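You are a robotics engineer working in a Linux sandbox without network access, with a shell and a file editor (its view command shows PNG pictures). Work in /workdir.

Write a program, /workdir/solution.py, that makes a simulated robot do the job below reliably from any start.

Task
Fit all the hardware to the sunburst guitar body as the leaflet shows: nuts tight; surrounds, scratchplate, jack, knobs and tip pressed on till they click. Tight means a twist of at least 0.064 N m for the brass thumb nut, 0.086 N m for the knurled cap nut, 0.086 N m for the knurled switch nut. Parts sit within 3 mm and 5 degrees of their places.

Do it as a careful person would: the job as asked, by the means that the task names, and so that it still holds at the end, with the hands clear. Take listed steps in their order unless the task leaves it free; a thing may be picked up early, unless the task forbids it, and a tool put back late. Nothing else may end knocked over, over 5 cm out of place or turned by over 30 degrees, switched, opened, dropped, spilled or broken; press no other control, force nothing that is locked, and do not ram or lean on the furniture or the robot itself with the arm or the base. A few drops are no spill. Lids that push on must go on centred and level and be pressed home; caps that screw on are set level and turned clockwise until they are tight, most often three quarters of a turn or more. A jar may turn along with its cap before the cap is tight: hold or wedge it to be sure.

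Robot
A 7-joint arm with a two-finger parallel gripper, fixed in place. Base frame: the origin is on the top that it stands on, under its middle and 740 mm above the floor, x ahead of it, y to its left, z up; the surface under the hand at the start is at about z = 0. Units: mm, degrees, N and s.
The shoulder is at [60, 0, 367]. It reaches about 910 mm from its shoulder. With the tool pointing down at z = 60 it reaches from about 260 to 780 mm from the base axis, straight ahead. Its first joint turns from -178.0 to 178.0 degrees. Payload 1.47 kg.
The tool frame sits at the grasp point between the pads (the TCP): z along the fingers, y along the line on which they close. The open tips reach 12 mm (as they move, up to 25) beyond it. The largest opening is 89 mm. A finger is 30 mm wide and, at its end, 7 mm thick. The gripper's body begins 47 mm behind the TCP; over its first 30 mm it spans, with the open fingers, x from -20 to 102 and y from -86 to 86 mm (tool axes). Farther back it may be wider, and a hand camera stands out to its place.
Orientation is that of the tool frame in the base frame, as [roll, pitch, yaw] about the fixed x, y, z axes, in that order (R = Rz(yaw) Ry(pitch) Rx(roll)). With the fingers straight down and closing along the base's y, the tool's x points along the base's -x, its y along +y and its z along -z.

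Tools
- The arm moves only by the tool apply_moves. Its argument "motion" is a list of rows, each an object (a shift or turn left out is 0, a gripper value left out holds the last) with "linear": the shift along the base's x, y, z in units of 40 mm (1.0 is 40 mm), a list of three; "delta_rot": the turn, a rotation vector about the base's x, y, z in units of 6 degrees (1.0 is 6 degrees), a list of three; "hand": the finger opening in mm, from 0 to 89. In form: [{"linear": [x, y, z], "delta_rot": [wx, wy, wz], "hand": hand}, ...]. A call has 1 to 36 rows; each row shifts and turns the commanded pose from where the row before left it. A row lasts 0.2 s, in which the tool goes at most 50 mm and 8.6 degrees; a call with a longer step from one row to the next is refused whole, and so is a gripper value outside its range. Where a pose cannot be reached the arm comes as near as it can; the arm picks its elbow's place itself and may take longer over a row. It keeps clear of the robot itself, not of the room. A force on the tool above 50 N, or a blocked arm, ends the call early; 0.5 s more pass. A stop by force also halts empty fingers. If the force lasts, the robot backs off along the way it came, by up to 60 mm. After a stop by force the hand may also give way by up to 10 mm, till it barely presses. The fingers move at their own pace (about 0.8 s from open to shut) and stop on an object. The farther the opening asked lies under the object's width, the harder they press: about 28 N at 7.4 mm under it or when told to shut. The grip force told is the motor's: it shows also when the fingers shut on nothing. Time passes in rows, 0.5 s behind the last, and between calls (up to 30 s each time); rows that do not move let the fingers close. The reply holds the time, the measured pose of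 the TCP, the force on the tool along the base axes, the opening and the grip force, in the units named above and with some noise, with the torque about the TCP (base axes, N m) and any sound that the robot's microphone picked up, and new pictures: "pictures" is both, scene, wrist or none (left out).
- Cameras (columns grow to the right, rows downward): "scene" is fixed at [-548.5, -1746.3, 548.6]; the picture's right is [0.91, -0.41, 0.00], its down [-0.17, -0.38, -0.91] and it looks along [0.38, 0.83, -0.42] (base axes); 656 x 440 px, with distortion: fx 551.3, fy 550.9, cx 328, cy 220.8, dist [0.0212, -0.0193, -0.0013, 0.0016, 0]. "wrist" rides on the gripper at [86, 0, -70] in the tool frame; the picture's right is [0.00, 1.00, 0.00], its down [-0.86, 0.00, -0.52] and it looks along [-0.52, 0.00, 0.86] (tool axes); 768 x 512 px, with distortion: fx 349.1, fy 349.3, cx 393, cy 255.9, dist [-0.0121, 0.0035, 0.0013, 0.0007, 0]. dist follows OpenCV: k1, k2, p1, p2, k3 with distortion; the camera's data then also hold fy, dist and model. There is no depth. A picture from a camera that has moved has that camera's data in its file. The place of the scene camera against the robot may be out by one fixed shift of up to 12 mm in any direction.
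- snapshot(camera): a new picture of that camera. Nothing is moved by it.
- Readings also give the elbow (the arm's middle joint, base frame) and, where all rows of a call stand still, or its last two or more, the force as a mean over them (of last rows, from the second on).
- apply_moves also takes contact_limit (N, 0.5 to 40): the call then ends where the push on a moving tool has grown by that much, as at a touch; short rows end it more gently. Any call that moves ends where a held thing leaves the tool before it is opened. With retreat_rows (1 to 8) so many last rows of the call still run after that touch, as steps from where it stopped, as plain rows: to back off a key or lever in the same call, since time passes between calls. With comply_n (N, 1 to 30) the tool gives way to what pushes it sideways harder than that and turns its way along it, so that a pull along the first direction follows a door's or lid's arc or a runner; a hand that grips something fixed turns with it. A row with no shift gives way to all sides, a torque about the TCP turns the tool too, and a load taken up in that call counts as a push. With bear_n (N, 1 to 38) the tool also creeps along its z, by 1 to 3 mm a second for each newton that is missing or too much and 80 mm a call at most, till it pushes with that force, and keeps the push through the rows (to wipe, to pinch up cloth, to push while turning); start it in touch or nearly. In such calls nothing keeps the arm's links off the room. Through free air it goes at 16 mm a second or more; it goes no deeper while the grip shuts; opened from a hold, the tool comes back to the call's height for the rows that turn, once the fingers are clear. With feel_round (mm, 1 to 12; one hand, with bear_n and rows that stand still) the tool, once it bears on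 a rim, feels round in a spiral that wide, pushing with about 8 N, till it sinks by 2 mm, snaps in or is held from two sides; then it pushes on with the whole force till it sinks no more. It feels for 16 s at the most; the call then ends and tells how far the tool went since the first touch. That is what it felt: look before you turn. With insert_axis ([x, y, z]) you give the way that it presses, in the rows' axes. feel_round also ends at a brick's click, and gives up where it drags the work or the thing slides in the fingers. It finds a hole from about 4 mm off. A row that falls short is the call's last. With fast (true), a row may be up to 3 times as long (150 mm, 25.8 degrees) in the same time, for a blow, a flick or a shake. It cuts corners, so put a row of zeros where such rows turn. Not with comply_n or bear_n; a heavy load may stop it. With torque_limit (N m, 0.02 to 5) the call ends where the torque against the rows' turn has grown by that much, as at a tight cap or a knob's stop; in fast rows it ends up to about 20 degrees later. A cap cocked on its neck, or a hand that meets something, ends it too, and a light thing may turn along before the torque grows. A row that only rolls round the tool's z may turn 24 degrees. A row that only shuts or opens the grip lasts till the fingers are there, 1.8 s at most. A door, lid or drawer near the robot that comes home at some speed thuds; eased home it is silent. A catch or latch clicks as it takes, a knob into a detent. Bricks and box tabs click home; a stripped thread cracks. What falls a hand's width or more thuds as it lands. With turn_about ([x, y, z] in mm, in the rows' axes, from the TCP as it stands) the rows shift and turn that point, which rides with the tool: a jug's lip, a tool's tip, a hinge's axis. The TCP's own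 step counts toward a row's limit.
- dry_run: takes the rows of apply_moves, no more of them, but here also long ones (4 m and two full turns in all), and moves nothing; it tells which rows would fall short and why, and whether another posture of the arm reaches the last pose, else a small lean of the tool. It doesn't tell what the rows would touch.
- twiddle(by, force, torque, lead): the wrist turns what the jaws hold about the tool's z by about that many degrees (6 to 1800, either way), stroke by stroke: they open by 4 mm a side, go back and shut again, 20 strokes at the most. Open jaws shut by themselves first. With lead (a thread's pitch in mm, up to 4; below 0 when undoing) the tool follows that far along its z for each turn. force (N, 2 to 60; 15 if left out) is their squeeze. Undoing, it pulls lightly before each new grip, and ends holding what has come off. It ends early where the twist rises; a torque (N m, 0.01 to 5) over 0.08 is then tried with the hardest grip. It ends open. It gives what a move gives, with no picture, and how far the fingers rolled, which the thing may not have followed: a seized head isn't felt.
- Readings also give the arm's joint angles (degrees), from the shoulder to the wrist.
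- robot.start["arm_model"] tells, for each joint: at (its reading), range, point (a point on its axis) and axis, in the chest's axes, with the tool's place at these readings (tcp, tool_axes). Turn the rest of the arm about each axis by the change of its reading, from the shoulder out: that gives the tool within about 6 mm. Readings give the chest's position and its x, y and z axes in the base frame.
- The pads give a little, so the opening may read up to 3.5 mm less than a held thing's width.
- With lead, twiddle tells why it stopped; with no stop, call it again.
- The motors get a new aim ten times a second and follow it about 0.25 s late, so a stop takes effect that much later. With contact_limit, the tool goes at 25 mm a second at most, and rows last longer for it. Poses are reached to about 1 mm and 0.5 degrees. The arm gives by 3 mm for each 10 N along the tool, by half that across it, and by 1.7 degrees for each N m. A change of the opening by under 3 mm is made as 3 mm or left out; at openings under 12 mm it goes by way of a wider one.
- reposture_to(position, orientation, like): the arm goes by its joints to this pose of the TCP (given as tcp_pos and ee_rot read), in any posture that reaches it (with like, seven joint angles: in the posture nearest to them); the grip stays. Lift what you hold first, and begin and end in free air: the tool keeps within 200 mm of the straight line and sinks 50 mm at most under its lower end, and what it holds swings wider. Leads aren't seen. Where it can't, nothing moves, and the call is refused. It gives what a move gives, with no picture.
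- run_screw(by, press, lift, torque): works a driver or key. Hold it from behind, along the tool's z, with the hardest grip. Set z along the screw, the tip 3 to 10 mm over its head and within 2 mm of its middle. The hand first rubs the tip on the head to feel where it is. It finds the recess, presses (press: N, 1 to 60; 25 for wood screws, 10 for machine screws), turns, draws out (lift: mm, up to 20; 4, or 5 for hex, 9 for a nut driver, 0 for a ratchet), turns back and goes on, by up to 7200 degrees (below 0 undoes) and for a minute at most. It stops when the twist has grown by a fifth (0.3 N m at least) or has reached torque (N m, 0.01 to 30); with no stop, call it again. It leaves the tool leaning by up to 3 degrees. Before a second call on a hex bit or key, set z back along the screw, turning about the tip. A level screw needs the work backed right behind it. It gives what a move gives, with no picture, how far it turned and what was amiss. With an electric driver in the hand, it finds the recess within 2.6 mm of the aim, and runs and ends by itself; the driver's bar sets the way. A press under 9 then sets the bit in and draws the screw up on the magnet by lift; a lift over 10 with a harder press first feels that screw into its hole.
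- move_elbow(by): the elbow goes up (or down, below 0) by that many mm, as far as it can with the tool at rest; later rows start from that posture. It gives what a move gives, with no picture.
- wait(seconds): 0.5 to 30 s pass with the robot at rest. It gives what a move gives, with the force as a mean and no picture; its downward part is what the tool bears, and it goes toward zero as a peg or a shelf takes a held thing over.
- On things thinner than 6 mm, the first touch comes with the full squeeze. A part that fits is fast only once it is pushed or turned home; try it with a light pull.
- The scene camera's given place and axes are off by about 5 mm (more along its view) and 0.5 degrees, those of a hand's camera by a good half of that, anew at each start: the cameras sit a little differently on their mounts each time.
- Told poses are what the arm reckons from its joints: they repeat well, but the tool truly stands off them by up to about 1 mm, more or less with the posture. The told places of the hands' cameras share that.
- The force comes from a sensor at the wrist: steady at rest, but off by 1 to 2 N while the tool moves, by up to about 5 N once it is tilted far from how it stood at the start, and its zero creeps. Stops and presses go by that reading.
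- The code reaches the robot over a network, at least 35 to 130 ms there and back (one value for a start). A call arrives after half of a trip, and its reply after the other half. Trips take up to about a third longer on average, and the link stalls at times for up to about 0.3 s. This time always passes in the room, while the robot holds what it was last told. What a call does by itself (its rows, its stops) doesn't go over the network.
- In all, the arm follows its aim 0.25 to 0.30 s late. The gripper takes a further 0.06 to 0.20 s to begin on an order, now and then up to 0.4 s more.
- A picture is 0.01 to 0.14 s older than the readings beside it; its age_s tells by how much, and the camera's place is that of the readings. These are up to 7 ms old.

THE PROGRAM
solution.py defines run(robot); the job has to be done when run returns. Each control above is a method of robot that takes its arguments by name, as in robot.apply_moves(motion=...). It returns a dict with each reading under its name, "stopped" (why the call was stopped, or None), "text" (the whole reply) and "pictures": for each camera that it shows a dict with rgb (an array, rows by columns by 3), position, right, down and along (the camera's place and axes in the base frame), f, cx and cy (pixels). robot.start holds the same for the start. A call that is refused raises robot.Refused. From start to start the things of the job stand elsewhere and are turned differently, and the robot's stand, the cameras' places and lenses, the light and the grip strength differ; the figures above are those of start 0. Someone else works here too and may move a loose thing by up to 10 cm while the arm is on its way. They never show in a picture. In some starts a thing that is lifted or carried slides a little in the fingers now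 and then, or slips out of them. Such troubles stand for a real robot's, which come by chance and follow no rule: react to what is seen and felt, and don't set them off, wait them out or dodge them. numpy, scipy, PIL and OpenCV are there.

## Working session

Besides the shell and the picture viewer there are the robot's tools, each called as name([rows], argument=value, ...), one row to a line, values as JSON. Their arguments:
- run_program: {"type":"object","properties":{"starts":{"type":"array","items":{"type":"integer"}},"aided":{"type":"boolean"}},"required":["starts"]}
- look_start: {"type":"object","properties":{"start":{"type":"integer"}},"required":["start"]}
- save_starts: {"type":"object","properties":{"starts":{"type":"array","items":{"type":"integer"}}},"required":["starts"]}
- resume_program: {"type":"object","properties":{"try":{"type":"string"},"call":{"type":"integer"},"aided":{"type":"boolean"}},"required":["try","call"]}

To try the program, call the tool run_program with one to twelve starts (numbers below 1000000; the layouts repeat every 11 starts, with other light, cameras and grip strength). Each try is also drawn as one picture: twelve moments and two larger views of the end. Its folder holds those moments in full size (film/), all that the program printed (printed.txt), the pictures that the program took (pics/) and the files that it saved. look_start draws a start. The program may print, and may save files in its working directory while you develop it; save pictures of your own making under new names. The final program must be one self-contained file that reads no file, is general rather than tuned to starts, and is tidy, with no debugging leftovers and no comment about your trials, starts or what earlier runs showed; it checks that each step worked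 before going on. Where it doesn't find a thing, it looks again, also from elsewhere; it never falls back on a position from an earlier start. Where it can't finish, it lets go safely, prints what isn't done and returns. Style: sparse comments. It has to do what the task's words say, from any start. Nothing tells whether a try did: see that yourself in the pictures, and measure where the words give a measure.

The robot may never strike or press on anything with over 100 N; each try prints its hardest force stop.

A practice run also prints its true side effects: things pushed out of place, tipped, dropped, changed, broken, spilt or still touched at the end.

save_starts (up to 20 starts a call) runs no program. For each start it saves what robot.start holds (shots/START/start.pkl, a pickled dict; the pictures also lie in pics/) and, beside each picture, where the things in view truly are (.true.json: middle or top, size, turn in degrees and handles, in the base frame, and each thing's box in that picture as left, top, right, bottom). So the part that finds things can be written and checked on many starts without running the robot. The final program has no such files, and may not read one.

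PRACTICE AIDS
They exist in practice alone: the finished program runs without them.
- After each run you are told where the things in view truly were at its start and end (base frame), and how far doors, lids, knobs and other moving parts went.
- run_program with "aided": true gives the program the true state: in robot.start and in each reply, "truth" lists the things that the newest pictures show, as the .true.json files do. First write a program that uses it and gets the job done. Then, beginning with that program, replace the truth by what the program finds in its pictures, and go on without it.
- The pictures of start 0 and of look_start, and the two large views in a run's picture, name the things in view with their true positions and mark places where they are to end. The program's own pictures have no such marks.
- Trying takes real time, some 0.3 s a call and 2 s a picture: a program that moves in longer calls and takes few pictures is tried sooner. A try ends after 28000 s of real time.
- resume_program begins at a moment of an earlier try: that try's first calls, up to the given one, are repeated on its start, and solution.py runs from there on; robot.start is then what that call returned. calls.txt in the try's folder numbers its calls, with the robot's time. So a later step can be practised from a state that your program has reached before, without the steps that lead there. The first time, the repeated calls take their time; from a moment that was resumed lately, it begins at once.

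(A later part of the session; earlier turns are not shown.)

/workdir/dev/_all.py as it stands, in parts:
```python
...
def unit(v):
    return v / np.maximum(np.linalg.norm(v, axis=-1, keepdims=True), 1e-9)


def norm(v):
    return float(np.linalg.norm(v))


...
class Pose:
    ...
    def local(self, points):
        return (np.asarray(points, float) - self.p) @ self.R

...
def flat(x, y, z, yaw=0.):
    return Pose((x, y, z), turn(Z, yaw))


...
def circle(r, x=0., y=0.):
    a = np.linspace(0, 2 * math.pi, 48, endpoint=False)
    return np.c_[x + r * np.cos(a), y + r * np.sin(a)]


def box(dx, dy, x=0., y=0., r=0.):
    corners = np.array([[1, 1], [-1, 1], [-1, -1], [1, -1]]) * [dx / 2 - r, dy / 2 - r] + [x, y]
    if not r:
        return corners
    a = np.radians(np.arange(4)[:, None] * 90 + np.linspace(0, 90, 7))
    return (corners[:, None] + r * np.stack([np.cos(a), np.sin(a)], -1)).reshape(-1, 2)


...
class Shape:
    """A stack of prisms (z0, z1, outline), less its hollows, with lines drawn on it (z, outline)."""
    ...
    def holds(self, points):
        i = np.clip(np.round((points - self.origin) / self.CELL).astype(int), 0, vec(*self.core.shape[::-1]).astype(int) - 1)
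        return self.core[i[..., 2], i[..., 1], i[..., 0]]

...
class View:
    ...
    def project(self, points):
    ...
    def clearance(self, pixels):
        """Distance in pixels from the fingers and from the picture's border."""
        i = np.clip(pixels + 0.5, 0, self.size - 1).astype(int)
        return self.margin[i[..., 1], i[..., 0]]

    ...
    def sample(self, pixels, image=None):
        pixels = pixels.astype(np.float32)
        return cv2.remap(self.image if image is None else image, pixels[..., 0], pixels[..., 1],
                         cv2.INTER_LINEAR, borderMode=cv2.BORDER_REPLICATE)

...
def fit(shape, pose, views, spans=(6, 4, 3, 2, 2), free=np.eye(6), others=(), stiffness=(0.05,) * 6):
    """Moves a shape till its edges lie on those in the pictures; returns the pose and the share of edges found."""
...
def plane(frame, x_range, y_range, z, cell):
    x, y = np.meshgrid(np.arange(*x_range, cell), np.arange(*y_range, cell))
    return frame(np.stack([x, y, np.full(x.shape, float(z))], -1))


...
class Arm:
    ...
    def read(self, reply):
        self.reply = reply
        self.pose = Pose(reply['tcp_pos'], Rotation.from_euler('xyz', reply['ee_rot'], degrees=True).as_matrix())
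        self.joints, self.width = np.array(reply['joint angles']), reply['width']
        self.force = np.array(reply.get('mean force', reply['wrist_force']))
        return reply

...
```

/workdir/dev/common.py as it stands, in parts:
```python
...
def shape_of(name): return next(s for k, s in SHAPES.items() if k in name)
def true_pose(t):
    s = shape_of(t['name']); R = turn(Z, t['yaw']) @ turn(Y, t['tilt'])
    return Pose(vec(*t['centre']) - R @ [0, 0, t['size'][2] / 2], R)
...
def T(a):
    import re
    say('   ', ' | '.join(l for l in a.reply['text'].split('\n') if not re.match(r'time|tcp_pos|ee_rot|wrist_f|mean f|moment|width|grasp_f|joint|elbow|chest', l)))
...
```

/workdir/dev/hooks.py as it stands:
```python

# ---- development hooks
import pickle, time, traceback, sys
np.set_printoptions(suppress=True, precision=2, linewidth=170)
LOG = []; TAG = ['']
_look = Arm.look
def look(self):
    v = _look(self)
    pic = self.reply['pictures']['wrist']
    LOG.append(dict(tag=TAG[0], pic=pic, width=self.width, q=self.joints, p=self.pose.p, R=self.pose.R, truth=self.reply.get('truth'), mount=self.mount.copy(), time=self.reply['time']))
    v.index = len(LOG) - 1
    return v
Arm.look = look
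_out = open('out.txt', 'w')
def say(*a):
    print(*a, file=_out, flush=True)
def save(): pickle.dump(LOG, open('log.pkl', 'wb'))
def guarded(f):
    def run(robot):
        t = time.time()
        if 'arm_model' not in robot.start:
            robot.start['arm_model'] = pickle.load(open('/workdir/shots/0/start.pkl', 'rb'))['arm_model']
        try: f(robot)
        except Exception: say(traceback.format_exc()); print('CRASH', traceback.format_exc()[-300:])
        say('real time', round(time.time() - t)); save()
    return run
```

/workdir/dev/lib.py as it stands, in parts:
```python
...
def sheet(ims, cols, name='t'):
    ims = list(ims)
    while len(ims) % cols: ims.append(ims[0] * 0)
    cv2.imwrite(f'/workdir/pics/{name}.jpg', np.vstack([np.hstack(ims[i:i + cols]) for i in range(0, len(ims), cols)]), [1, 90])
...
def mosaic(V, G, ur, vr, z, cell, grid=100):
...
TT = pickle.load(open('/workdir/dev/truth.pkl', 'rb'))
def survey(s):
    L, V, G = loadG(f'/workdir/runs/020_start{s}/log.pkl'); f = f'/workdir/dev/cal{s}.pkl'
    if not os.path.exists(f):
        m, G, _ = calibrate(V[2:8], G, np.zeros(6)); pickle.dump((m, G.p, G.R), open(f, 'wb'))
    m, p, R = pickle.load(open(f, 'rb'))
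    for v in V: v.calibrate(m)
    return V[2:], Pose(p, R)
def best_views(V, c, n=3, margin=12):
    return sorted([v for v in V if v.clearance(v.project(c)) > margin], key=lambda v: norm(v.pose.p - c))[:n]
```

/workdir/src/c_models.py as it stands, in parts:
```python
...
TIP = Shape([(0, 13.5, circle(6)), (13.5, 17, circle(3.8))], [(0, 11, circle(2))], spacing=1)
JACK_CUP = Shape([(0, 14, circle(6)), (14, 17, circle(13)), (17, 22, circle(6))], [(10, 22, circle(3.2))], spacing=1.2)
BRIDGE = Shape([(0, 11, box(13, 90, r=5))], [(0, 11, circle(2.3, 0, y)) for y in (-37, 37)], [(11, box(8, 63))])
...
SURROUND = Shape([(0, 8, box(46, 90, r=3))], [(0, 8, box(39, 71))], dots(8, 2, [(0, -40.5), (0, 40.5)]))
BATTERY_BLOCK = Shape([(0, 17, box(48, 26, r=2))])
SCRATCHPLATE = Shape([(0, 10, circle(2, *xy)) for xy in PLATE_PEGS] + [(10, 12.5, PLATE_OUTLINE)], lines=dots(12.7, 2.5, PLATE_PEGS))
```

```bash
cd /workdir; cat src/e_arm.py src/f_bench.py
```

```text
# ---------------------------------------------------------------- the arm

SHOULDER = vec(60, 0, 367)
MAST = vec(-102, 168)
STAND = np.vstack([prism(70, 102, box(275, 345, 2.5, 42.5), 4), prism(0, 70, circle(120), 12),
                   prism(102, 460, circle(72, 60, 0), 15), prism(102, 600, circle(32, *MAST), 15)])


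def pointing(yaw, lean=0.):
    """Fingers down, the camera on the side of that heading; a lean swings the tips to that side."""
    return turn(Z, yaw) @ turn(Y, -lean) @ np.diag([1., -1, -1])


def azimuth(point):
    return heading(point - SHOULDER)


def viewpoint(target, distance, yaw, slant):
    """The tool's pose from which the camera sees the target from that heading, so far off the vertical."""
    R = pointing(yaw, 31.2 - slant)
    return Pose(target - R @ (View.NOMINAL.p + View.NOMINAL.axis * distance), R)


def finger_boxes(width, shut=None):
    """Lower and upper corners of the blocks that one finger fills as it closes from width to shut."""
    shut = width if shut is None else shut
    tip, inner, outer = reach(min(max(shut, 18), width)), shut / 2, width / 2
    return vec([(-15, inner, tip - 20), (15, outer + 7, tip)], [(-15.5, inner, tip - 44), (15.5, outer + 13, tip - 16)])


def hand_boxes(width):
    return vec([(-19, 0, -50), (19, width / 2 + 23, reach(width) - 42)], [(-22, 0, -80), (102, 50, -52)],
               [(-22, 0, -80), (22, min(86, width / 2 + 50), -40)], [(-40, 0, -150), (102, 55, -77)],
               [(-46, 0, -290), (46, 46, -150)])


def box_gap(points, boxes):
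    """How far the nearest point lies outside the boxes and their mirror images; below zero, how deep inside."""
    if not len(points):
        return 99.
    q = np.c_[points[:, 0], np.abs(points[:, 1]), points[:, 2]].astype(np.float32)
    gap = 99.
    for low, high in boxes.astype(np.float32):
        out = np.maximum(low - q, q - high)
        depth = np.maximum(np.maximum(out[:, 0], out[:, 1]), out[:, 2])
        gap = min(gap, depth.min())
    return float(gap)


def box_corners(boxes):
    return vec(*[corner for low, high in boxes for corner in itertools.product(*zip(low, high))] * 2) * np.repeat(
        [[1, 1, 1], [1, -1, 1]], 8 * len(boxes), 0)


class Arm:
    def __init__(self, robot):
        self.robot = robot
        self.read(robot.start)
        self.aim = self.pose
        self.mount = np.zeros(6)
        model, chest = robot.start['arm_model'], vec(*robot.start['chest position'])
        self.home, self.limits = np.array(model['at']), np.array(model['range'])
        self.pivots, self.axes = model['point'] + chest, unit(np.array(model['axis']))
        self.home_pose = Pose(model['tcp'] + chest, np.array(model['tool_axes']).T)

    def read(self, reply):
        self.reply = reply
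        self.pose = Pose(reply['tcp_pos'], Rotation.from_euler('xyz', reply['ee_rot'], degrees=True).as_matrix())
        self.joints, self.width = np.array(reply['joint angles']), reply['width']
        self.force = np.array(reply.get('mean force', reply['wrist_force']))
        return reply

    def forward(self, joints):
        moved, pivots, axes = Pose(), [], []
        for pivot, axis, change in zip(self.pivots, self.axes, joints - self.home):
            pivots.append(moved(pivot))
            axes.append(moved.R @ axis)
            R = from_rotvec(axis * change)
            moved = moved @ Pose(pivot - R @ pivot, R)
        return moved @ self.home_pose, np.array(pivots), np.array(axes)

    def posture(self, pose, swivel=0., seed=None):
        """Joint angles for the pose with the elbow up and the third joint near swivel, or None."""
        side = azimuth(pose.p - 200 * pose.axis)
        roll = wrap(side - heading(np.cross(pose.R[:, 1], -Z)))
        joints = vec(side - swivel / 2, 15, swivel, 120, 0, 55, np.clip(roll, -170, 170)) if seed is None else seed
        for count in range(40):
            at, pivots, axes = self.forward(joints)
            error = np.r_[(pose.p - at.p) / 200, cv2.Rodrigues(pose.R @ at.R.T)[0].ravel()]
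            if np.abs(error).max() < 2e-3 and (count > 5 or seed is not None):
                return joints
            slope = np.vstack([np.cross(axes, at.p - pivots).T / 200, axes.T])
            pull = np.radians(vec(0, 0, swivel - joints[2], 0, -0.2 * joints[4], 0, 0)) * (count < 6 and seed is None)
            step = pull + slope.T @ np.linalg.solve(slope @ slope.T + 1e-3 * np.eye(6), error - slope @ pull)
            joints = np.clip(joints + np.degrees(step) / max(1, np.abs(step).max() / 0.4), *(self.limits + [4, -4]).T)
        return None

    def links(self, joints):
        """The tool's pose and points along the middle of the arm."""
        pose, pivots, axes = self.forward(joints)
        knots = vec(pivots[1], pivots[2], pivots[3], pivots[4] - 342 * axes[4], pivots[4], pivots[6] - 97 * axes[6])
        return pose, np.vstack([np.linspace(a, b, 2 + int(norm(b - a) / 40))[1:] for a, b in zip(knots, knots[1:])])

    @staticmethod
    def rows(start, poses, stride=45., swivel=8.4):
        rows = []
        for pose in poses:
            shift, spin = pose.p - start.p, rotvec(pose.R @ start.R.T)
            count = max(1, math.ceil(norm(shift) / stride), math.ceil(norm(spin) / swivel))
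            rows += [{'linear': (shift / count / 40).tolist(), 'delta_rot': (spin / count / 6).tolist()}
                     for _ in range(count)]
            start = pose
        return rows

    def move(self, *poses, stride=45., hand=None, rest=0, **options):
        """Goes through the poses in straight lines; tells whether it got to the last."""
        rows = self.rows(self.aim, poses, stride) + [{} for _ in range(rest)]
        if hand is not None:
            rows[0]['hand'] = float(np.clip(hand, 0, 89))
        for i in range(0, len(rows), 36):
            if self.read(self.robot.apply_moves(motion=rows[i:i + 36], **options))['stopped']:
                self.aim = self.pose
                return False
        self.aim = poses[-1]
        miss = norm(self.aim.p - self.pose.p) + 2 * norm(rotvec(self.aim.R @ self.pose.R.T))
        if miss > 4:
            self.aim = self.pose
        return miss < 8

    def jump(self, joints, pose):
        """Goes by the joints to a pose that these angles reach."""
        try:
            reply = self.robot.reposture_to(position=pose.p.tolist(), like=joints.tolist(),
                                            orientation=Rotation.from_matrix(pose.R).as_euler('xyz', degrees=True).tolist())
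        except self.robot.Refused:
            return False
        stopped = self.read(reply)['stopped']
        self.aim = self.pose if stopped else pose
        return not stopped

    def look(self):
        """A picture with the arm at rest."""
        picture = self.read(self.robot.apply_moves(motion=[{}], pictures='wrist'))['pictures']['wrist']
        return View(picture, self.width, self.mount)


# ---------------------------------------------------------------- the bench
# Its frame is that of the guitar as first found, lowered to the bench top.

WALL = 356.
BENCH_TOP = ((-450, 640), (-420, 350))


def easel(x0, x1):
    x, t = np.meshgrid(np.linspace(x0, x1, 45), np.linspace(0, 1, 35))
    face = np.stack([x, 161 + 193 * t, 268 * t], -1)
    return np.vstack([face.reshape(-1, 3)] + [face[::2, i] * [1, 1, k] for i in (0, -1) for k in (0.1, 0.3, 0.5, 0.7, 0.85)])


FURNITURE = np.vstack([easel(-205, 219), easel(690, 1100), prism(0, 45, box(240, 125, 562, 298), 8),
                       prism(0, 60, box(300, 330, 875, -10), 15)])
BODY_SKIN = prism(-TOP + 3, 0, BODY, 3)


class Bench:
    def __init__(self, arm):
        self.arm = arm
        self.frame = self.body = None
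        self.fixed = STAND
        self.views = []

    def settle(self, body):
        self.body, self.frame = body, flat(*body.p[:2], 0, body.yaw)
        self.fixed = np.vstack([STAND, self.frame(FURNITURE)])

    def bulk(self):
        """Points on the big things, the guitar counted with its hardware."""
        if self.body is None:
            return self.fixed
        return np.vstack([self.fixed, self.body(BODY_SKIN[::3] + [0, 0, 30])])

    def hand_gap(self, pose, width, cloud):
        boxes = np.vstack([hand_boxes(width), finger_boxes(width)])
        near = cloud[np.linalg.norm(cloud - pose([0, 0, -110]), axis=1) < 230]
        corners = pose(box_corners(boxes[:5]))
        wall = 99 if self.frame is None else WALL - self.frame.local(corners)[:, 1].max()
        return min(box_gap(pose.local(near), boxes), corners[:, 2].min(), wall)

    def arm_gap(self, links):
        gap = np.linalg.norm(links[:, :2] - MAST, axis=1).min() - 95
        gap = min(gap, np.linalg.norm(links[-4:] - SHOULDER, axis=1).min() - 120, links[4:, 2].min() - 130)
        if self.frame is not None:
            u, v, z = self.frame.local(links).T
            gap = min(gap, WALL - 60 - v.max(), np.maximum(z - 268, 0.58 * z - 0.81 * (v - 161)).min() - 60)
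        return gap

    def stance(self, *poses):
        """Joint angles for the first pose, from which the arm stays clear on its way through the others."""
        best, most = None, -12.
        for swivel in (0, 20, -20, 40, -40, 60, -60, 80):
            first = joints = self.arm.posture(poses[0], swivel)
            gap = 99
            for pose in poses:
                joints = None if joints is None else self.arm.posture(pose, seed=joints)
                gap = -99 if joints is None else min(gap, self.arm_gap(self.arm.links(joints)[1]))
            if gap > most + 5:
                best, most = first, gap
            if most > 10 or (gap == -99 and abs(swivel) > 20 and azimuth(poses[0].p) < 100):
                break
        return best

    def clear_swing(self, start, end, cloud):
        """Whether the arm keeps off everything while its joints run evenly from start to end."""
        stages = [self.arm.links(joints) for joints in np.linspace(start, end, 3 + int(np.abs(end - start).max() / 6))]
        a, b = stages[0][0].p, stages[-1][0].p
        gaps = vec(*[(self.hand_gap(pose, self.arm.width, cloud), self.arm_gap(links)) for pose, links in stages])
        off_line = max(norm(np.cross(pose.p - a, unit(b - a + 1e-3))) for pose, _ in stages)
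        sag = min(a[2], b[2]) - min(pose.p[2] for pose, _ in stages)
        return off_line < 170 and sag < 25 and (gaps > np.minimum((25, 0), np.minimum(gaps[0], gaps[-1]) - 4)).all()

    def travel(self, goal, joints=None):
        """Goes through free air to the goal, by way of higher poses where that is needed."""
        arm, cloud = self.arm, self.bulk()
        joints = self.stance(goal) if joints is None else joints
        if joints is None:
            return False
        here, there = azimuth(arm.pose.p), azimuth(goal.p)

        def hub(share, z):
            side = np.clip(here + (there - here) * share, -110, 95)
            pose = flat(*SHOULDER[:2], 0, side) @ Pose((390, 0, z), pointing(0))
            return arm.posture(pose), pose

        def raised(pose, joints, rise):
            pose = pose.shifted(Z * rise)
            return arm.posture(pose, seed=joints), pose

        ways = [[]] + [[hub(0.5, z)] for z in (200, 320)] + [[hub(0.25, 320), hub(0.75, 320)], [hub(0, 380), hub(0.5, 380), hub(1, 380)]]
        for rise in (0, 70, 160):
            for way in ways:
                stops = [raised(arm.pose, arm.joints, rise)] * (rise > 0) + way + [raised(goal, joints, rise)] * (rise > 0)
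                chain = [arm.joints] + [stop[0] for stop in stops] + [joints]
                if all(q is not None for q in chain) and all(self.clear_swing(a, b, cloud) for a, b in zip(chain, chain[1:])):
                    if all(arm.jump(*stop) for stop in stops + [(joints, goal)]):
                        return True
        return False

    def in_sight(self, eye, target):
        cloud, way = self.fixed, unit(eye - target)
        along = (cloud - target) @ way
        between = (along > 15) & (along < norm(eye - target))
        return not (np.linalg.norm(cloud[between] - target - along[between, None] * way, axis=1) < 14).any()

    def look_at(self, target, distance, wishes):
        """A picture of the target from the first of the wished (roll, slant) pairs that the arm can take."""
        cloud = self.bulk()
        for roll, slant in wishes:
            pose = viewpoint(target, distance, azimuth(target) + roll, slant)
            if (self.hand_gap(pose, self.arm.width, cloud) > 20 and self.in_sight(pose(View.NOMINAL.p), target)
                    and self.travel(pose)):
                return self.arm.look()
        return None

    def survey(self):
        """Pictures of the whole bench top, as far as the arm reaches."""
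        spots = plane(self.frame, (-370, 560), (-340, 300), 0, 150).reshape(-1, 3)
        local = self.frame.local(spots)
        radius = np.linalg.norm((spots - SHOULDER)[:, :2], axis=1)
        spots = spots[((np.abs(local[:, 0]) > 190) | (local[:, 1] < -170)) & (radius > 110) & (radius < 800)]
        spots = [spot for spot in spots if abs(azimuth(spot)) < 145]
        wishes = [(roll, slant) for slant in (15, 25, 5, 35, -8, 45, -20) for roll in (0, 30, -30, 60, -60)]
        spots = sorted(spots, key=azimuth, reverse=azimuth(self.arm.pose.p) > azimuth(self.frame.p))
        views = [self.look_at(spot, 270, wishes) for spot in spots]
        return [view for view in views if view]

    def find_guitar(self):
        arm, views, body = self.arm, [], None
        arm.move(arm.pose.shifted(Z * (430 - arm.pose.p[2])))
        for sides in ((10, 60), (35, -30, 100), (-80, 130)):
            for side in sides:
                if self.travel(viewpoint(SHOULDER * [1, 1, 0] + turn(Z, side) @ X * 440, 560, side, 0)):
                    views.append(arm.look())
            body = find_body(views)
            if body:
                break
        if not body:
            raise GiveUp('the guitar body is not to be seen')
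        self.settle(body)
        views = []
        for distance, roll, slant in ((290, -100, 31), (230, -50, 20), (300, 0, 40), (330, 0, 8), (230, 50, 20), (290, 100, 31)):
            views.append(self.look_at(body([30, 0, 0]), distance, [(roll * k, slant + more) for k in (1, 0.7) for more in (0, -10, 10)]))
        arm.mount, body, _ = calibrate([view for view in views if view], body, arm.mount)
        self.settle(body)
```

```bash
cd /workdir; cat dev/build.py dev/common.py dev/lib.py
```

```text
"usage: build.py [exp.py]  -> solution.py = src/* (+ dev hooks + experiment)"
import glob, sys
s = ''.join(open(f).read() for f in sorted(glob.glob('/workdir/src/*.py')))
if len(sys.argv) > 1:
    s += open('/workdir/dev/hooks.py').read()
    for f in sys.argv[1:]:
        if f != '-': s += '\n' + open(f).read()
open('/workdir/solution.py', 'w').write(s); compile(s, 's', 'exec')
def setup(robot):
    a = Arm(robot)
    a.move(a.pose.shifted([0, 0, 430 - a.pose.p[2]]))
    V = []; TAG[0] = 'high'
    for az in (10, 60):
        if a.jump(viewpoint(vec(60, 0, 0) + turn(Z, az) @ vec(440, 0, 0), 560, az, 0)): V.append(a.look())
        else: say('no', az)
    G = find_body(V); say(G.p, G.yaw)
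    C = []; TAG[0] = 'cal'
    t = G([30, 0, 0]); az = azimuth(t)
    for d, yaw, sl in ((290, -100, 31), (270, -50, 20), (300, 0, 35), (330, 0, 8), (270, 50, 20), (290, 100, 31)):
        if a.jump(viewpoint(t, d, az + yaw, sl)): C.append(a.look())
        else: say('no', d, yaw)
    a.mount, G, miss = calibrate(C, G, a.mount); say('G', a.mount, G.p, G.yaw, miss)
    LOG[0]['G'] = (a.mount, G.p, G.R); TAG[0] = ''
    return a, G
def P(a, t=''):
    r = a.reply
    say(t, 't', r['time'], a.pose.p, r['ee_rot'], 'F', a.force, 'M', r['moment'], 'w', a.width, 'g', r['grasp_force'], r['stopped'] or '', {k: v for k, v in r.items() if k not in ('stopped','text','time','tcp_pos','ee_rot','wrist_force','moment','width','grasp_force','joint angles','elbow','chest position','chest axes','truth','pictures','mean force',"joints allow a turn about the tool's z of")} or '')
SHAPES = {'thumb': THUMB_NUT, 'cap nut': CAP_NUT, 'switch nut': SWITCH_NUT, 'washer': WASHER, 'knob': KNOB, 'tip': TIP, 'jack': JACK_CUP, 'bridge': BRIDGE, 'tailpiece': TAILPIECE,
          'nickel': NICKEL_PICKUP, 'black humb': BLACK_PICKUP, 'surround': SURROUND, 'battery': BATTERY_BLOCK, 'scratch': SCRATCHPLATE}
def shape_of(name): return next(s for k, s in SHAPES.items() if k in name)
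def true_pose(t):
    s = shape_of(t['name']); R = turn(Z, t['yaw']) @ turn(Y, t['tilt'])
    return Pose(vec(*t['centre']) - R @ [0, 0, t['size'][2] / 2], R)
PLANAR = np.eye(6)[[0, 1, 5]]
def resumed(robot, path='/workdir/runs/011_start2/log.pkl'):
    a = Arm(robot); L = pickle.load(open(path, 'rb')); a.mount, p, R = L[0]['G']
    return a, Pose(p, R), L[0].get('things')
def goto(a, pose, high=170):
    a.move(a.aim.shifted([0, 0, max(0, high - a.aim.p[2])]))
    up = pose.shifted([0, 0, max(0, high - pose.p[2])])
    if not a.jump(up): say('no jump')
    a.move(pose)
def hand(a, w):
    a.read(a.robot.apply_moves(motion=[{'hand': float(w)}]))
def tpick(a, t, yaw, opening, tipz):
    "truth-aided pick; returns the part's pose in the tool frame"
    s = shape_of(t['name']); p = true_pose(t); p.p[2] = t['foot_top_z'][0]
    R = pointing(yaw); top = Pose([*p.p[:2], p.p[2] + 95], R)
    hand(a, 89); goto(a, top); TAG[0] = 'pre'
    p, sc = fit(s, p, [a.look()], free=PLANAR); say(t['name'], p.p, p.yaw, sc)
    if s.radius > 25:
        k = p.yaw + (90 if np.ptp(s.points[:, 1]) > np.ptp(s.points[:, 0]) else 0); az = azimuth(p.p); yaw = az + wrap(k - az, 180); R = pointing(yaw)
    hand(a, opening)
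    a.move(Pose([*p.p[:2], p.p[2] + 60], R)); a.move(Pose([*p.p[:2], p.p[2] + tipz + 25], R), stride=10, rest=1); P(a, 'down')
    hand(a, 0); P(a, 'shut'); held = a.pose.inv() @ p
    a.move(a.aim.shifted([0, 0, 70])); TAG[0] = 'held'; v = a.look(); P(a, 'up')
    q, sc = fit(s, a.pose @ held, [v], free=PLANAR); q = a.pose.inv() @ q; say('held', held.p, q.p, sc)
    LOG[-1]['held'] = (q.p, q.R)
    return q
def T(a):
    import re
    say('   ', ' | '.join(l for l in a.reply['text'].split('\n') if not re.match(r'time|tcp_pos|ee_rot|wrist_f|mean f|moment|width|grasp_f|joint|elbow|chest', l)))
def P(a, t=''):
    r = a.reply
    say(t, 't', r['time'], a.pose.p, r['ee_rot'], 'F', a.force, 'M', r['moment'], 'w', a.width, 'g', r['grasp_force'], 'STOP' if r['stopped'] else '')
    import re
    x = [l for l in r['text'].split('\n') if not re.match(r'time|tcp_pos|ee_rot|wrist_f|mean f|moment|width|grasp_f|joint|elbow|chest|picture', l)]
    if x: say('     ', ' | '.join(x).replace("the force on the tool changed by as much as was asked; the commanded pose now lies on the row's line, as far along as the tool got", 'touch'))
def TR(a, key):
    v = a.look()
    say('   truth', [(t['centre'], t['yaw'], t['tilt']) for t in a.reply['truth'] if key in t['name']])
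    return v
import glob, pickle, json, time, os
_src = ''.join(open(f).read() for f in sorted(glob.glob('/workdir/src/*.py')))
_src=_src.replace('self.solids, self.spacing = solids, spacing','self.solids, self.spacing = solids, spacing; self._h=hollows; self._l=lines')
open('/workdir/dev/_all.py','w').write(_src)
exec(compile(_src, '/workdir/dev/_all.py', 'exec'))
def load(path, mount=np.zeros(6)):
    L = pickle.load(open(path, 'rb'))
    return L, [View(l['pic'], l.get('width', 88.8), mount) for l in L]
def crop(view, centre, half_mm, size=300, items=(), label=''):
    uv = view.project(centre); k = size / 2 / (half_mm * view.scale(centre))
    M = np.array([[k, 0, size / 2 - k * uv[0]], [0, k, size / 2 - k * uv[1]]])
    im = cv2.warpAffine(view.rgb[:, :, ::-1].copy(), M, (size, size), flags=cv2.INTER_CUBIC)
    for it in items:
        _, px, _, _ = view.outline(it[0], it[1])
        for p in px @ M[:, :2].T + M[:, 2]:
            cv2.circle(im, (int(p[0] * 16), int(p[1] * 16)), 12, it[2] if len(it) > 2 else (0, 255, 0), -1, cv2.LINE_AA, 4)
    if label: cv2.putText(im, label, (3, 14), 0, .45, (0, 255, 255), 1, cv2.LINE_AA)
    return im
def sheet(ims, cols, name='t'):
    ims = list(ims)
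    while len(ims) % cols: ims.append(ims[0] * 0)
    cv2.imwrite(f'/workdir/pics/{name}.jpg', np.vstack([np.hstack(ims[i:i + cols]) for i in range(0, len(ims), cols)]), [1, 90])
np.set_printoptions(suppress=True, precision=2, linewidth=170)
def loadG(path):
    L, V = load(path); m, p, R = L[0]['G']
    for v in V: v.calibrate(m)
    return L, V, Pose(p, R)
def mosaic(V, G, ur, vr, z, cell, grid=100):
    P = plane(G, ur, vr, z - TOP, cell); best = np.zeros(P.shape[:2]); im = np.zeros(P.shape, 'u1')
    for v in V:
        px = v.project(P); d = v.pose.p - P; w = np.minimum(v.clearance(px) / 10, 1) * (d[..., 2] / np.linalg.norm(d, axis=-1)) ** 2 / d[..., 2]
        m = w > best; im[m] = v.sample(px, v.rgb)[m]; best[m] = w[m]
    im = im[::-1, :, ::-1].copy()
    for u in range(math.ceil(ur[0] / grid) * grid, ur[1], grid):
        for w in range(math.ceil(vr[0] / grid) * grid, vr[1], grid):
            c = (int((u - ur[0]) / cell), int((vr[1] - w) / cell)); cv2.circle(im, c, 1, (0, 255, 0), -1)
            if w < vr[0] + grid: cv2.putText(im, str(u), c, 0, .4, (0, 255, 0))
            if u < ur[0] + grid: cv2.putText(im, str(w), c, 0, .4, (0, 255, 0))
    return im
exec(open('/workdir/dev/common.py').read())
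def rims(shape, pose, views, span=3):
    "per rim: outward offset and height offset suggested by the pictures"
    hol = [(z, o) for z0, z1, o in shape._h for z in (z0, z1)]
    for kind, z, o in [('s', z, o) for z0, z1, o in shape.solids for z in (z0, z1)] + [('h',) + h for h in hol] + [('l',) + l for l in shape._l]:
        p, t = resample(o, 1.); p = np.c_[p, np.full(len(p), z)]; n = np.c_[t[:, 1], -t[:, 0], 0 * t[:, 0]]; t = np.c_[t, 0 * t[:, 0]]
        A, b, w = [], [], []
        for v in views:
            way = unit(pose.local(v.pose.p) - p); seen = ~shape.holds(p[:, None] + way[:, None] * shape.MARCH[:, None]).any(1)
            px = v.project(pose(p)); seen &= v.clearance(px) > 2
            if seen.sum() < 3: continue
            nn = unit(v.project(pose(p + .1 * t)) - px)[:, ::-1] * [1, -1]
            off, wo = v.match(px[seen], nn[seen], span)
            A.append(np.c_[((v.project(pose(p + n)) - px) * nn).sum(1), ((v.project(pose(p + Z)) - px) * nn).sum(1)][seen]); b.append(off); w.append(wo)
        if not A: continue
        A, b, w = np.vstack(A), np.concatenate(b), np.concatenate(w); x = np.zeros(2)
        for _ in range(6):
            ww = w / (1 + ((b - A @ x) / .7) ** 2); x = np.linalg.solve(A.T @ (A * ww[:, None]) + np.eye(2), A.T @ (ww * b))
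        print(f'   {kind} z={z} size={np.ptp(o,axis=0)} c={o.mean(0)} n={len(b)} worth={ww.mean():.2f} dr={x[0]:.2f} dz={x[1]:.2f}')
class FakeRobot:
    class Refused(Exception): pass
    def __init__(s, n=0):
        s.start = pickle.load(open(f'/workdir/shots/{n}/start.pkl', 'rb'))
def fake_arm(n=0):
    a = Arm(FakeRobot(n)); a.n = 0
    def jump(j, p): a.joints, a.pose, a.aim = j, p, p; a.n += 1; return True
    def move(*p, **k): a.joints = a.posture(p[-1], seed=a.joints); a.pose = a.aim = p[-1]; return True
    a.jump, a.move, a.look = jump, move, lambda: (a.pose, a.joints, a.n)
    return a
TT = pickle.load(open('/workdir/dev/truth.pkl', 'rb'))
def survey(s):
    L, V, G = loadG(f'/workdir/runs/020_start{s}/log.pkl'); f = f'/workdir/dev/cal{s}.pkl'
    if not os.path.exists(f):
        m, G, _ = calibrate(V[2:8], G, np.zeros(6)); pickle.dump((m, G.p, G.R), open(f, 'wb'))
    m, p, R = pickle.load(open(f, 'rb'))
    for v in V: v.calibrate(m)
    return V[2:], Pose(p, R)
def best_views(V, c, n=3, margin=12):
    return sorted([v for v in V if v.clearance(v.project(c)) > margin], key=lambda v: norm(v.pose.p - c))[:n]
```

```bash
cd /workdir
python3 - <<'E'
import re
s=open('src/c_models.py').read()
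s=s.replace("JACK_CUP = Shape([(0, 14, circle(6)), (14, 17, circle(13)), (17, 22, circle(6))], [(10, 22, circle(3.2))], spacing=1.2)",
"JACK_CUP = Shape([(0, 14, circle(6)), (14, 17, circle(12.6)), (17, 20, circle(6.2)), (20, 22, circle(4.5))],\n                 [(10, 22, circle(3.1))], spacing=1.2)")
s=s.replace("BATTERY_BLOCK = Shape([(0, 17, box(48, 26, r=2))])","BATTERY_BLOCK = Shape([(0, 17, box(45, 26, -1.5))], lines=[(17, box(12.5, 26, 14.75))])")
open('src/c_models.py','w').write(s)
E
cat > /tmp/a.py <<'E'
exec(open('/workdir/dev/lib.py').read())
ims=[]
for s in (9,5):
    V,G=survey(s)
    ims.append(mosaic(V,G,(-470,560),(-330,340),10,0.75))
cv2.imwrite('pics/t.jpg',np.vstack(ims),[1,88])
for t in TT[9]: print(t['name'],t['centre'],t['yaw'],t['tilt'],t['foot_top_z'],t['size'])
E
python3 /tmp/a.py
```

```text
guitar bridge [543.0, 265.0, 7.0] 151.0 0 [0.0, 13.0] [13.0, 90.0, 13.0]
guitar tailpiece [290.0, 110.0, 7.0] -45.0 0 [0.0, 13.0] [18.0, 102.0, 13.0]
nickel humbucker [1.0, 538.0, 13.0] -72.0 0 [0.0, 26.0] [38.0, 70.0, 26.0]
black humbucker [-208.0, 345.0, 13.0] 74.0 0 [0.0, 26.0] [38.0, 70.0, 26.0]
blue block battery [406.0, 196.0, 9.0] 64.0 0 [0.0, 17.0] [48.0, 26.0, 17.0]
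black switch washer [401.0, -29.0, 18.0] -45.0 0 [17.0, 20.0] [32.0, 30.0, 2.0]
brass thumb nut [333.0, -54.0, 13.0] -33.0 0 [10.0, 16.0] [20.0, 19.0, 6.0]
knurled cap nut [306.0, 15.0, 16.0] -35.0 0 [10.0, 22.0] [18.0, 18.0, 12.0]
knurled cap nut [272.0, -23.0, 16.0] -42.0 0 [10.0, 22.0] [18.0, 18.0, 12.0]
cream scratchplate [484.0, 107.0, 7.0] -60.0 0 [0.0, 13.0] [114.0, 50.0, 13.0]
knurled switch nut [382.0, 35.0, 14.0] -32.0 0 [10.0, 18.0] [20.0, 19.0, 8.0]
amber switch tip [520.0, 80.0, 19.0] 90.0 90 [11.0, 26.0] [12.0, 12.0, 17.0]
gold volume knob [446.0, 128.0, 12.0] -92.0 90 [-3.0, 27.0] [25.0, 25.0, 16.0]
gold volume knob [289.0, 66.0, 8.0] -159.0 180 [0.0, 16.0] [25.0, 25.0, 16.0]
black tone knob [351.0, -2.0, 21.0] -154.0 20 [9.0, 34.0] [25.0, 25.0, 16.0]
black tone knob [592.0, 247.0, 8.0] -98.0 180 [0.0, 16.0] [25.0, 25.0, 16.0]
brass thumb nut [297.0, -79.0, 16.0] -50.0 22 [9.0, 24.0] [20.0, 19.0, 6.0]
cream pickup surround [-159.0, 410.0, 4.0] 52.0 0 [0.0, 8.0] [46.0, 90.0, 8.0]
cream pickup surround [-117.0, 585.0, 4.0] -170.0 0 [0.0, 8.0] [46.0, 90.0, 8.0]
guitar body leaflet [308.0, 464.0, 133.0] -45.0 0 [0.0, 265.0] [420.0, 193.0, 265.0]
sunburst guitar body [124.0, 278.0, 36.0] -45.0 0 [3.0, 69.0] [404.0, 295.0, 66.0]
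round jack cup [268.0, -115.0, 11.0] 150.0 0 [0.0, 22.0] [26.0, 26.0, 22.0]
grey stock carton [641.0, 130.0, 17.0] -47.0 0 [0.0, 34.0] [64.0, 44.0, 34.0]
yellow stock carton [686.0, 175.0, 20.0] -42.0 0 [0.0, 40.0] [54.0, 44.0, 40.0]
red stock carton [694.0, 77.0, 15.0] -44.0 0 [0.0, 30.0] [54.0, 44.0, 30.0]
brown stock carton [740.0, 122.0, 22.0] -39.0 0 [0.0, 44.0] [58.0, 44.0, 44.0]
purple plug [505.0, -98.0, 10.0] 162.0 0 [0.0, 20.0] [22.0, 16.0, 20.0]
green stock carton [748.0, 23.0, 17.0] -42.0 0 [0.0, 34.0] [58.0, 44.0, 34.0]
black plug [537.0, -131.0, 10.0] 168.0 0 [0.0, 20.0] [22.0, 16.0, 20.0]
purple plug [391.0, -212.0, 10.0] 108.0 0 [0.0, 20.0] [22.0, 16.0, 20.0]
black plug [424.0, -244.0, 10.0] 102.0 0 [0.0, 20.0] [22.0, 16.0, 20.0]
white plug [457.0, -277.0, 10.0] 95.0 0 [0.0, 20.0] [22.0, 16.0, 20.0]
red plug [489.0, -309.0, 10.0] 95.0 0 [0.0, 20.0] [22.0, 16.0, 20.0]Traceback (most recent call last):
  File "/tmp/a.py", line 7, in <module>
    for t in TT[9]: print(t['name'],t['centre'],t['yaw'],t['tilt'],t['foot_top_z'],t['size'])
                                                ~^^^^^^^
KeyError: 'yaw'
```

View /workdir/pics/t.jpg

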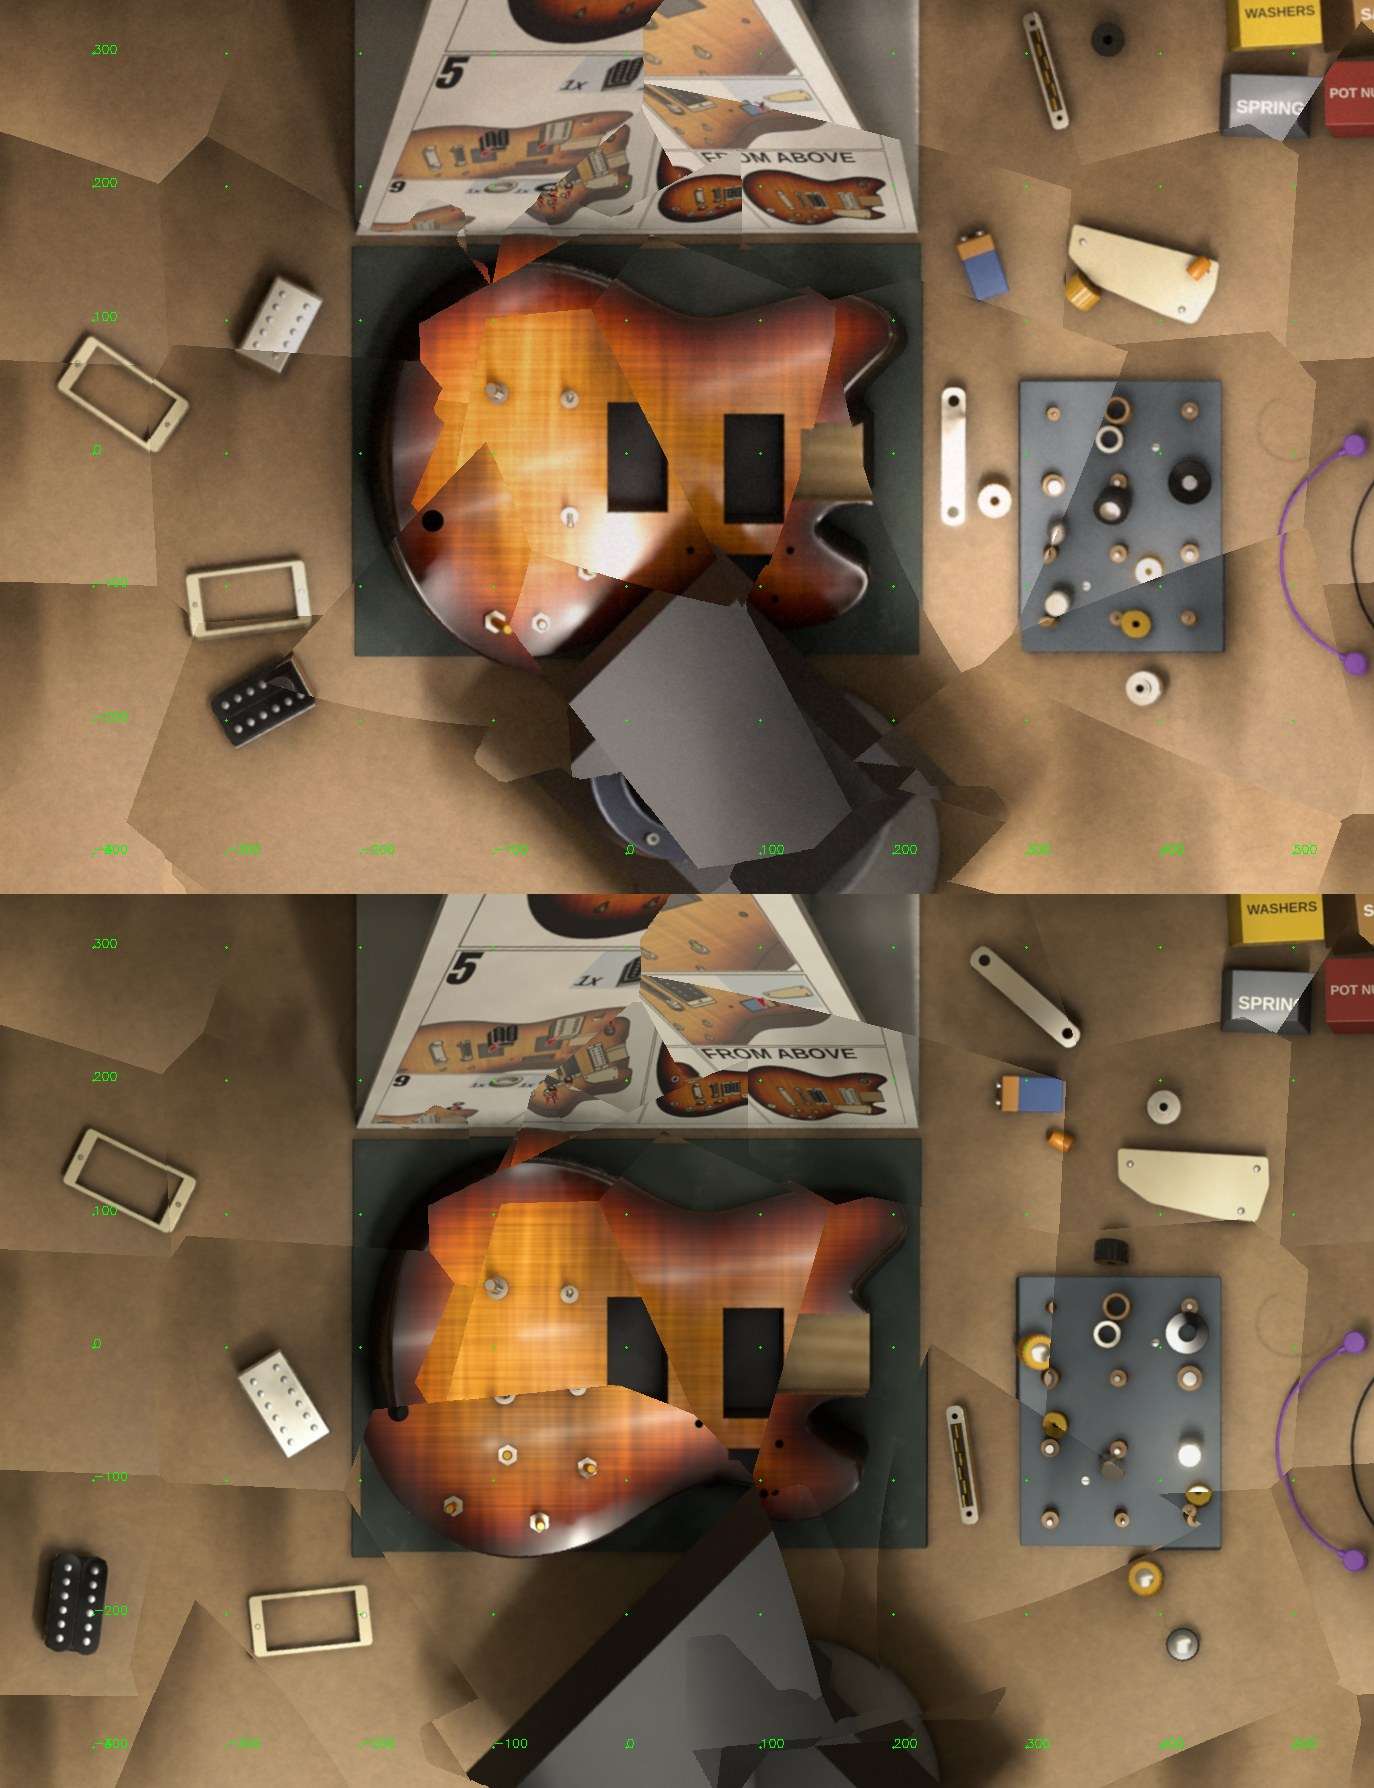

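```bash
cd /workdir; cat > /tmp/a.py <<'E'
exec(open('/workdir/dev/lib.py').read())
NAMES=['brass thumb nut','knurled cap nut','knurled switch nut','black switch washer','gold volume knob','black tone knob','amber switch tip','round jack cup','guitar bridge','guitar tailpiece','nickel humbucker','black humbucker','cream pickup surround','blue block battery','cream scratchplate']
D={}
for s in range(11):
    V,G=survey(s); V=V[6:]
    fr=flat(*G.p[:2],0,G.yaw)
    g=plane(fr,(-450,520),(-330,150),0,10).reshape(-1,3); l=fr.local(g); g=g[((np.abs(l[:,0])>230)|(l[:,1]<-170))&(np.linalg.norm(g[:,:2],axis=1)>300)]
    C=[]
    for v in V:
        px=v.project(g); m=v.clearance(px)>3
        if m.sum(): C.append(v.sample(px[m][None],v.rgb)[0])
        v.med=np.median(v.rgb[::4,::4,1])
    tab=np.median(np.vstack(C),0); print(s,tab,np.log((tab[[0,2]]+5)/(tab[1]+5)),[int(v.med) for v in V[::3]], np.median(np.vstack([v.rgb[::8,::8].reshape(-1,3) for v in V]),0))
    for t in TT[s]:
        if t['name'] not in NAMES or t['tilt'] not in (0,180): continue
        sh=shape_of(t['name']); p=true_pose(t); vs=best_views(V,p.p,4)
        if not vs: continue
        p,sc=fit(sh,p,vs,free=np.eye(6)[:3])
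        for v in vs:
            q=sh.skin; way=unit(p.local(v.pose.p)-q); seen=~sh.holds(q[:,None]+way[:,None]*sh.MARCH[:,None]).any(1)
            px=v.project(p(q[seen])); hull=cv2.convexHull(px.astype('f4')); ok=np.array([cv2.pointPolygonTest(hull,tuple(x),True)>1.5 for x in px])&(v.clearance(px)>2)
            if ok.sum()<3: continue
            c=v.sample(px[ok][None],v.rgb)[0].astype(float)+5
            f=np.c_[np.log(c[:,0]/c[:,1])-np.log((tab[0]+5)/(tab[1]+5)),np.log(c[:,2]/c[:,1])-np.log((tab[2]+5)/(tab[1]+5)),np.log(c[:,1]/(v.med+5))]
            D.setdefault(t['name'],[]).append((s,sc,f))
pickle.dump(D,open('/tmp/D.pkl','wb'))
ims=[]
for n in NAMES:
    f=np.vstack([x[2] for x in D[n]]); sc=np.array([x[1] for x in D[n]])
    print(f'{n:24s}',np.percentile(sc,[0,10,50]),np.percentile(f,[10,50,90],axis=0).T.round(2).tolist())
    for i,j,r in ((0,1,[[-1,1],[-1.5,1.3]]),(2,1,[[-2,1.5],[-1.5,1.3]])):
        H=np.histogram2d(f[:,j],f[:,i],60,r[::-1])[0][::-1]; im=cv2.resize((255*np.sqrt(H/H.max())).astype('u1'),(150,150),interpolation=0); im=cv2.cvtColor(im,8)
        cv2.circle(im,(int(150*(0-r[0][0])/(r[0][1]-r[0][0])),int(150*1.3/2.8)),2,(0,0,255),-1); cv2.putText(im,n[:18] if i==0 else 'l,b',(2,12),0,.4,(0,255,0)); im[0]=im[:,0]=90; ims.append(im)
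sheet(ims,8)
E
python3 /tmp/a.py
```

```text
0 [146. 114.  85.] [ 0.24 -0.28] [81, 104, 95, 64, 76, 90, 114, 124, 109] [132. 102.  71.]
1 [128. 103.  76.] [ 0.21 -0.29] [74, 81, 83, 86, 76, 84, 101, 113, 97] [113.  90.  63.]
2 [129. 112.  90.] [ 0.14 -0.21] [80, 105, 106, 99, 67, 75, 86, 92] [111.  96.  74.]
3 [120. 103.  77.] [ 0.15 -0.28] [83, 74, 82, 63, 71, 109, 108, 61] [102.  87.  62.]
4 [177. 136. 102.] [ 0.26 -0.28] [110, 116, 111, 89, 106, 137, 151, 80] [157. 119.  84.]
5 [138. 112.  82.] [ 0.2 -0.3] [113, 105, 92, 95, 103, 94, 96, 120] [116.  94.  66.]
6 [170. 137. 105.] [ 0.21 -0.26] [152, 132, 111, 116, 136, 124, 121, 142] [150. 119.  88.]
7 [127. 105.  81.] [ 0.18 -0.25] [76, 85, 85, 74, 63, 74, 93, 94, 73] [109.  89.  66.]
8 [144. 121.  93.] [ 0.17 -0.25] [135, 121, 104, 101, 124, 126, 121, 123] [131. 109.  80.]
9 [155. 127.  97.] [ 0.19 -0.26] [101, 95, 95, 72, 97, 116, 131, 82] [132. 104.  74.]
10 [126. 107.  83.] [ 0.16 -0.24] [97, 94, 82, 70, 80, 109, 97, 87] [110.  94.  69.]
brass thumb nut          [0.45 0.49 0.66] [[-0.16, 0.02, 0.08], [-0.83, -0.61, 0.17], [-0.56, 0.18, 0.73]]
knurled cap nut          [0.36 0.39 0.48] [[-0.23, -0.14, -0.1], [0.09, 0.15, 0.25], [-0.55, 0.19, 0.73]]
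knurled switch nut       [0.38 0.42 0.6 ] [[-0.23, -0.16, -0.11], [0.1, 0.18, 0.24], [-0.72, -0.17, 0.64]]
black switch washer      [0.47 0.47 0.51] [[-0.2, -0.15, -0.07], [0.09, 0.2, 0.24], [-1.38, -1.08, -0.24]]
gold volume knob         [0.37 0.39 0.55] [[-0.08, 0.12, 0.19], [-0.93, -0.66, 0.03], [-0.72, -0.11, 0.5]]
black tone knob          [0.39 0.4  0.59] [[-0.17, -0.03, 0.08], [-0.18, 0.01, 0.21], [-1.5, -1.04, 0.28]]
amber switch tip         [0.45 0.45 0.45] [[0.17, 0.26, 0.34], [-1.1, -0.71, -0.3], [-0.69, -0.18, 0.38]]
round jack cup           [0.35 0.35 0.38] [[-0.2, -0.13, -0.05], [0.01, 0.13, 0.26], [-0.13, 0.38, 0.87]]
guitar bridge            [0.5  0.51 0.63] [[-0.14, -0.01, 0.1], [-0.26, -0.04, 0.18], [-0.59, -0.16, 0.6]]
guitar tailpiece         [0.42 0.49 0.66] [[-0.17, -0.07, 0.1], [-0.22, 0.05, 0.25], [-0.51, 0.06, 0.83]]
nickel humbucker         [0.31 0.36 0.37] [[-0.16, -0.02, 0.09], [-0.23, -0.01, 0.21], [-0.51, -0.07, 0.93]]
black humbucker          [0.34 0.34 0.51] [[-0.17, -0.11, 0.03], [-0.07, 0.15, 0.22], [-1.57, -0.89, 0.04]]
cream pickup surround    [0.45 0.47 0.64] [[-0.12, -0.01, 0.04], [-0.11, -0.03, 0.06], [-0.39, 0.09, 0.67]]
blue block battery       [0.43 0.43 0.49] [[-0.41, -0.18, 0.21], [-0.47, 0.43, 0.61], [-0.95, -0.25, 0.24]]
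cream scratchplate       [0.53 0.54 0.71] [[-0.18, -0.12, -0.1], [0.02, 0.06, 0.14], [0.48, 0.62, 0.91]]
```

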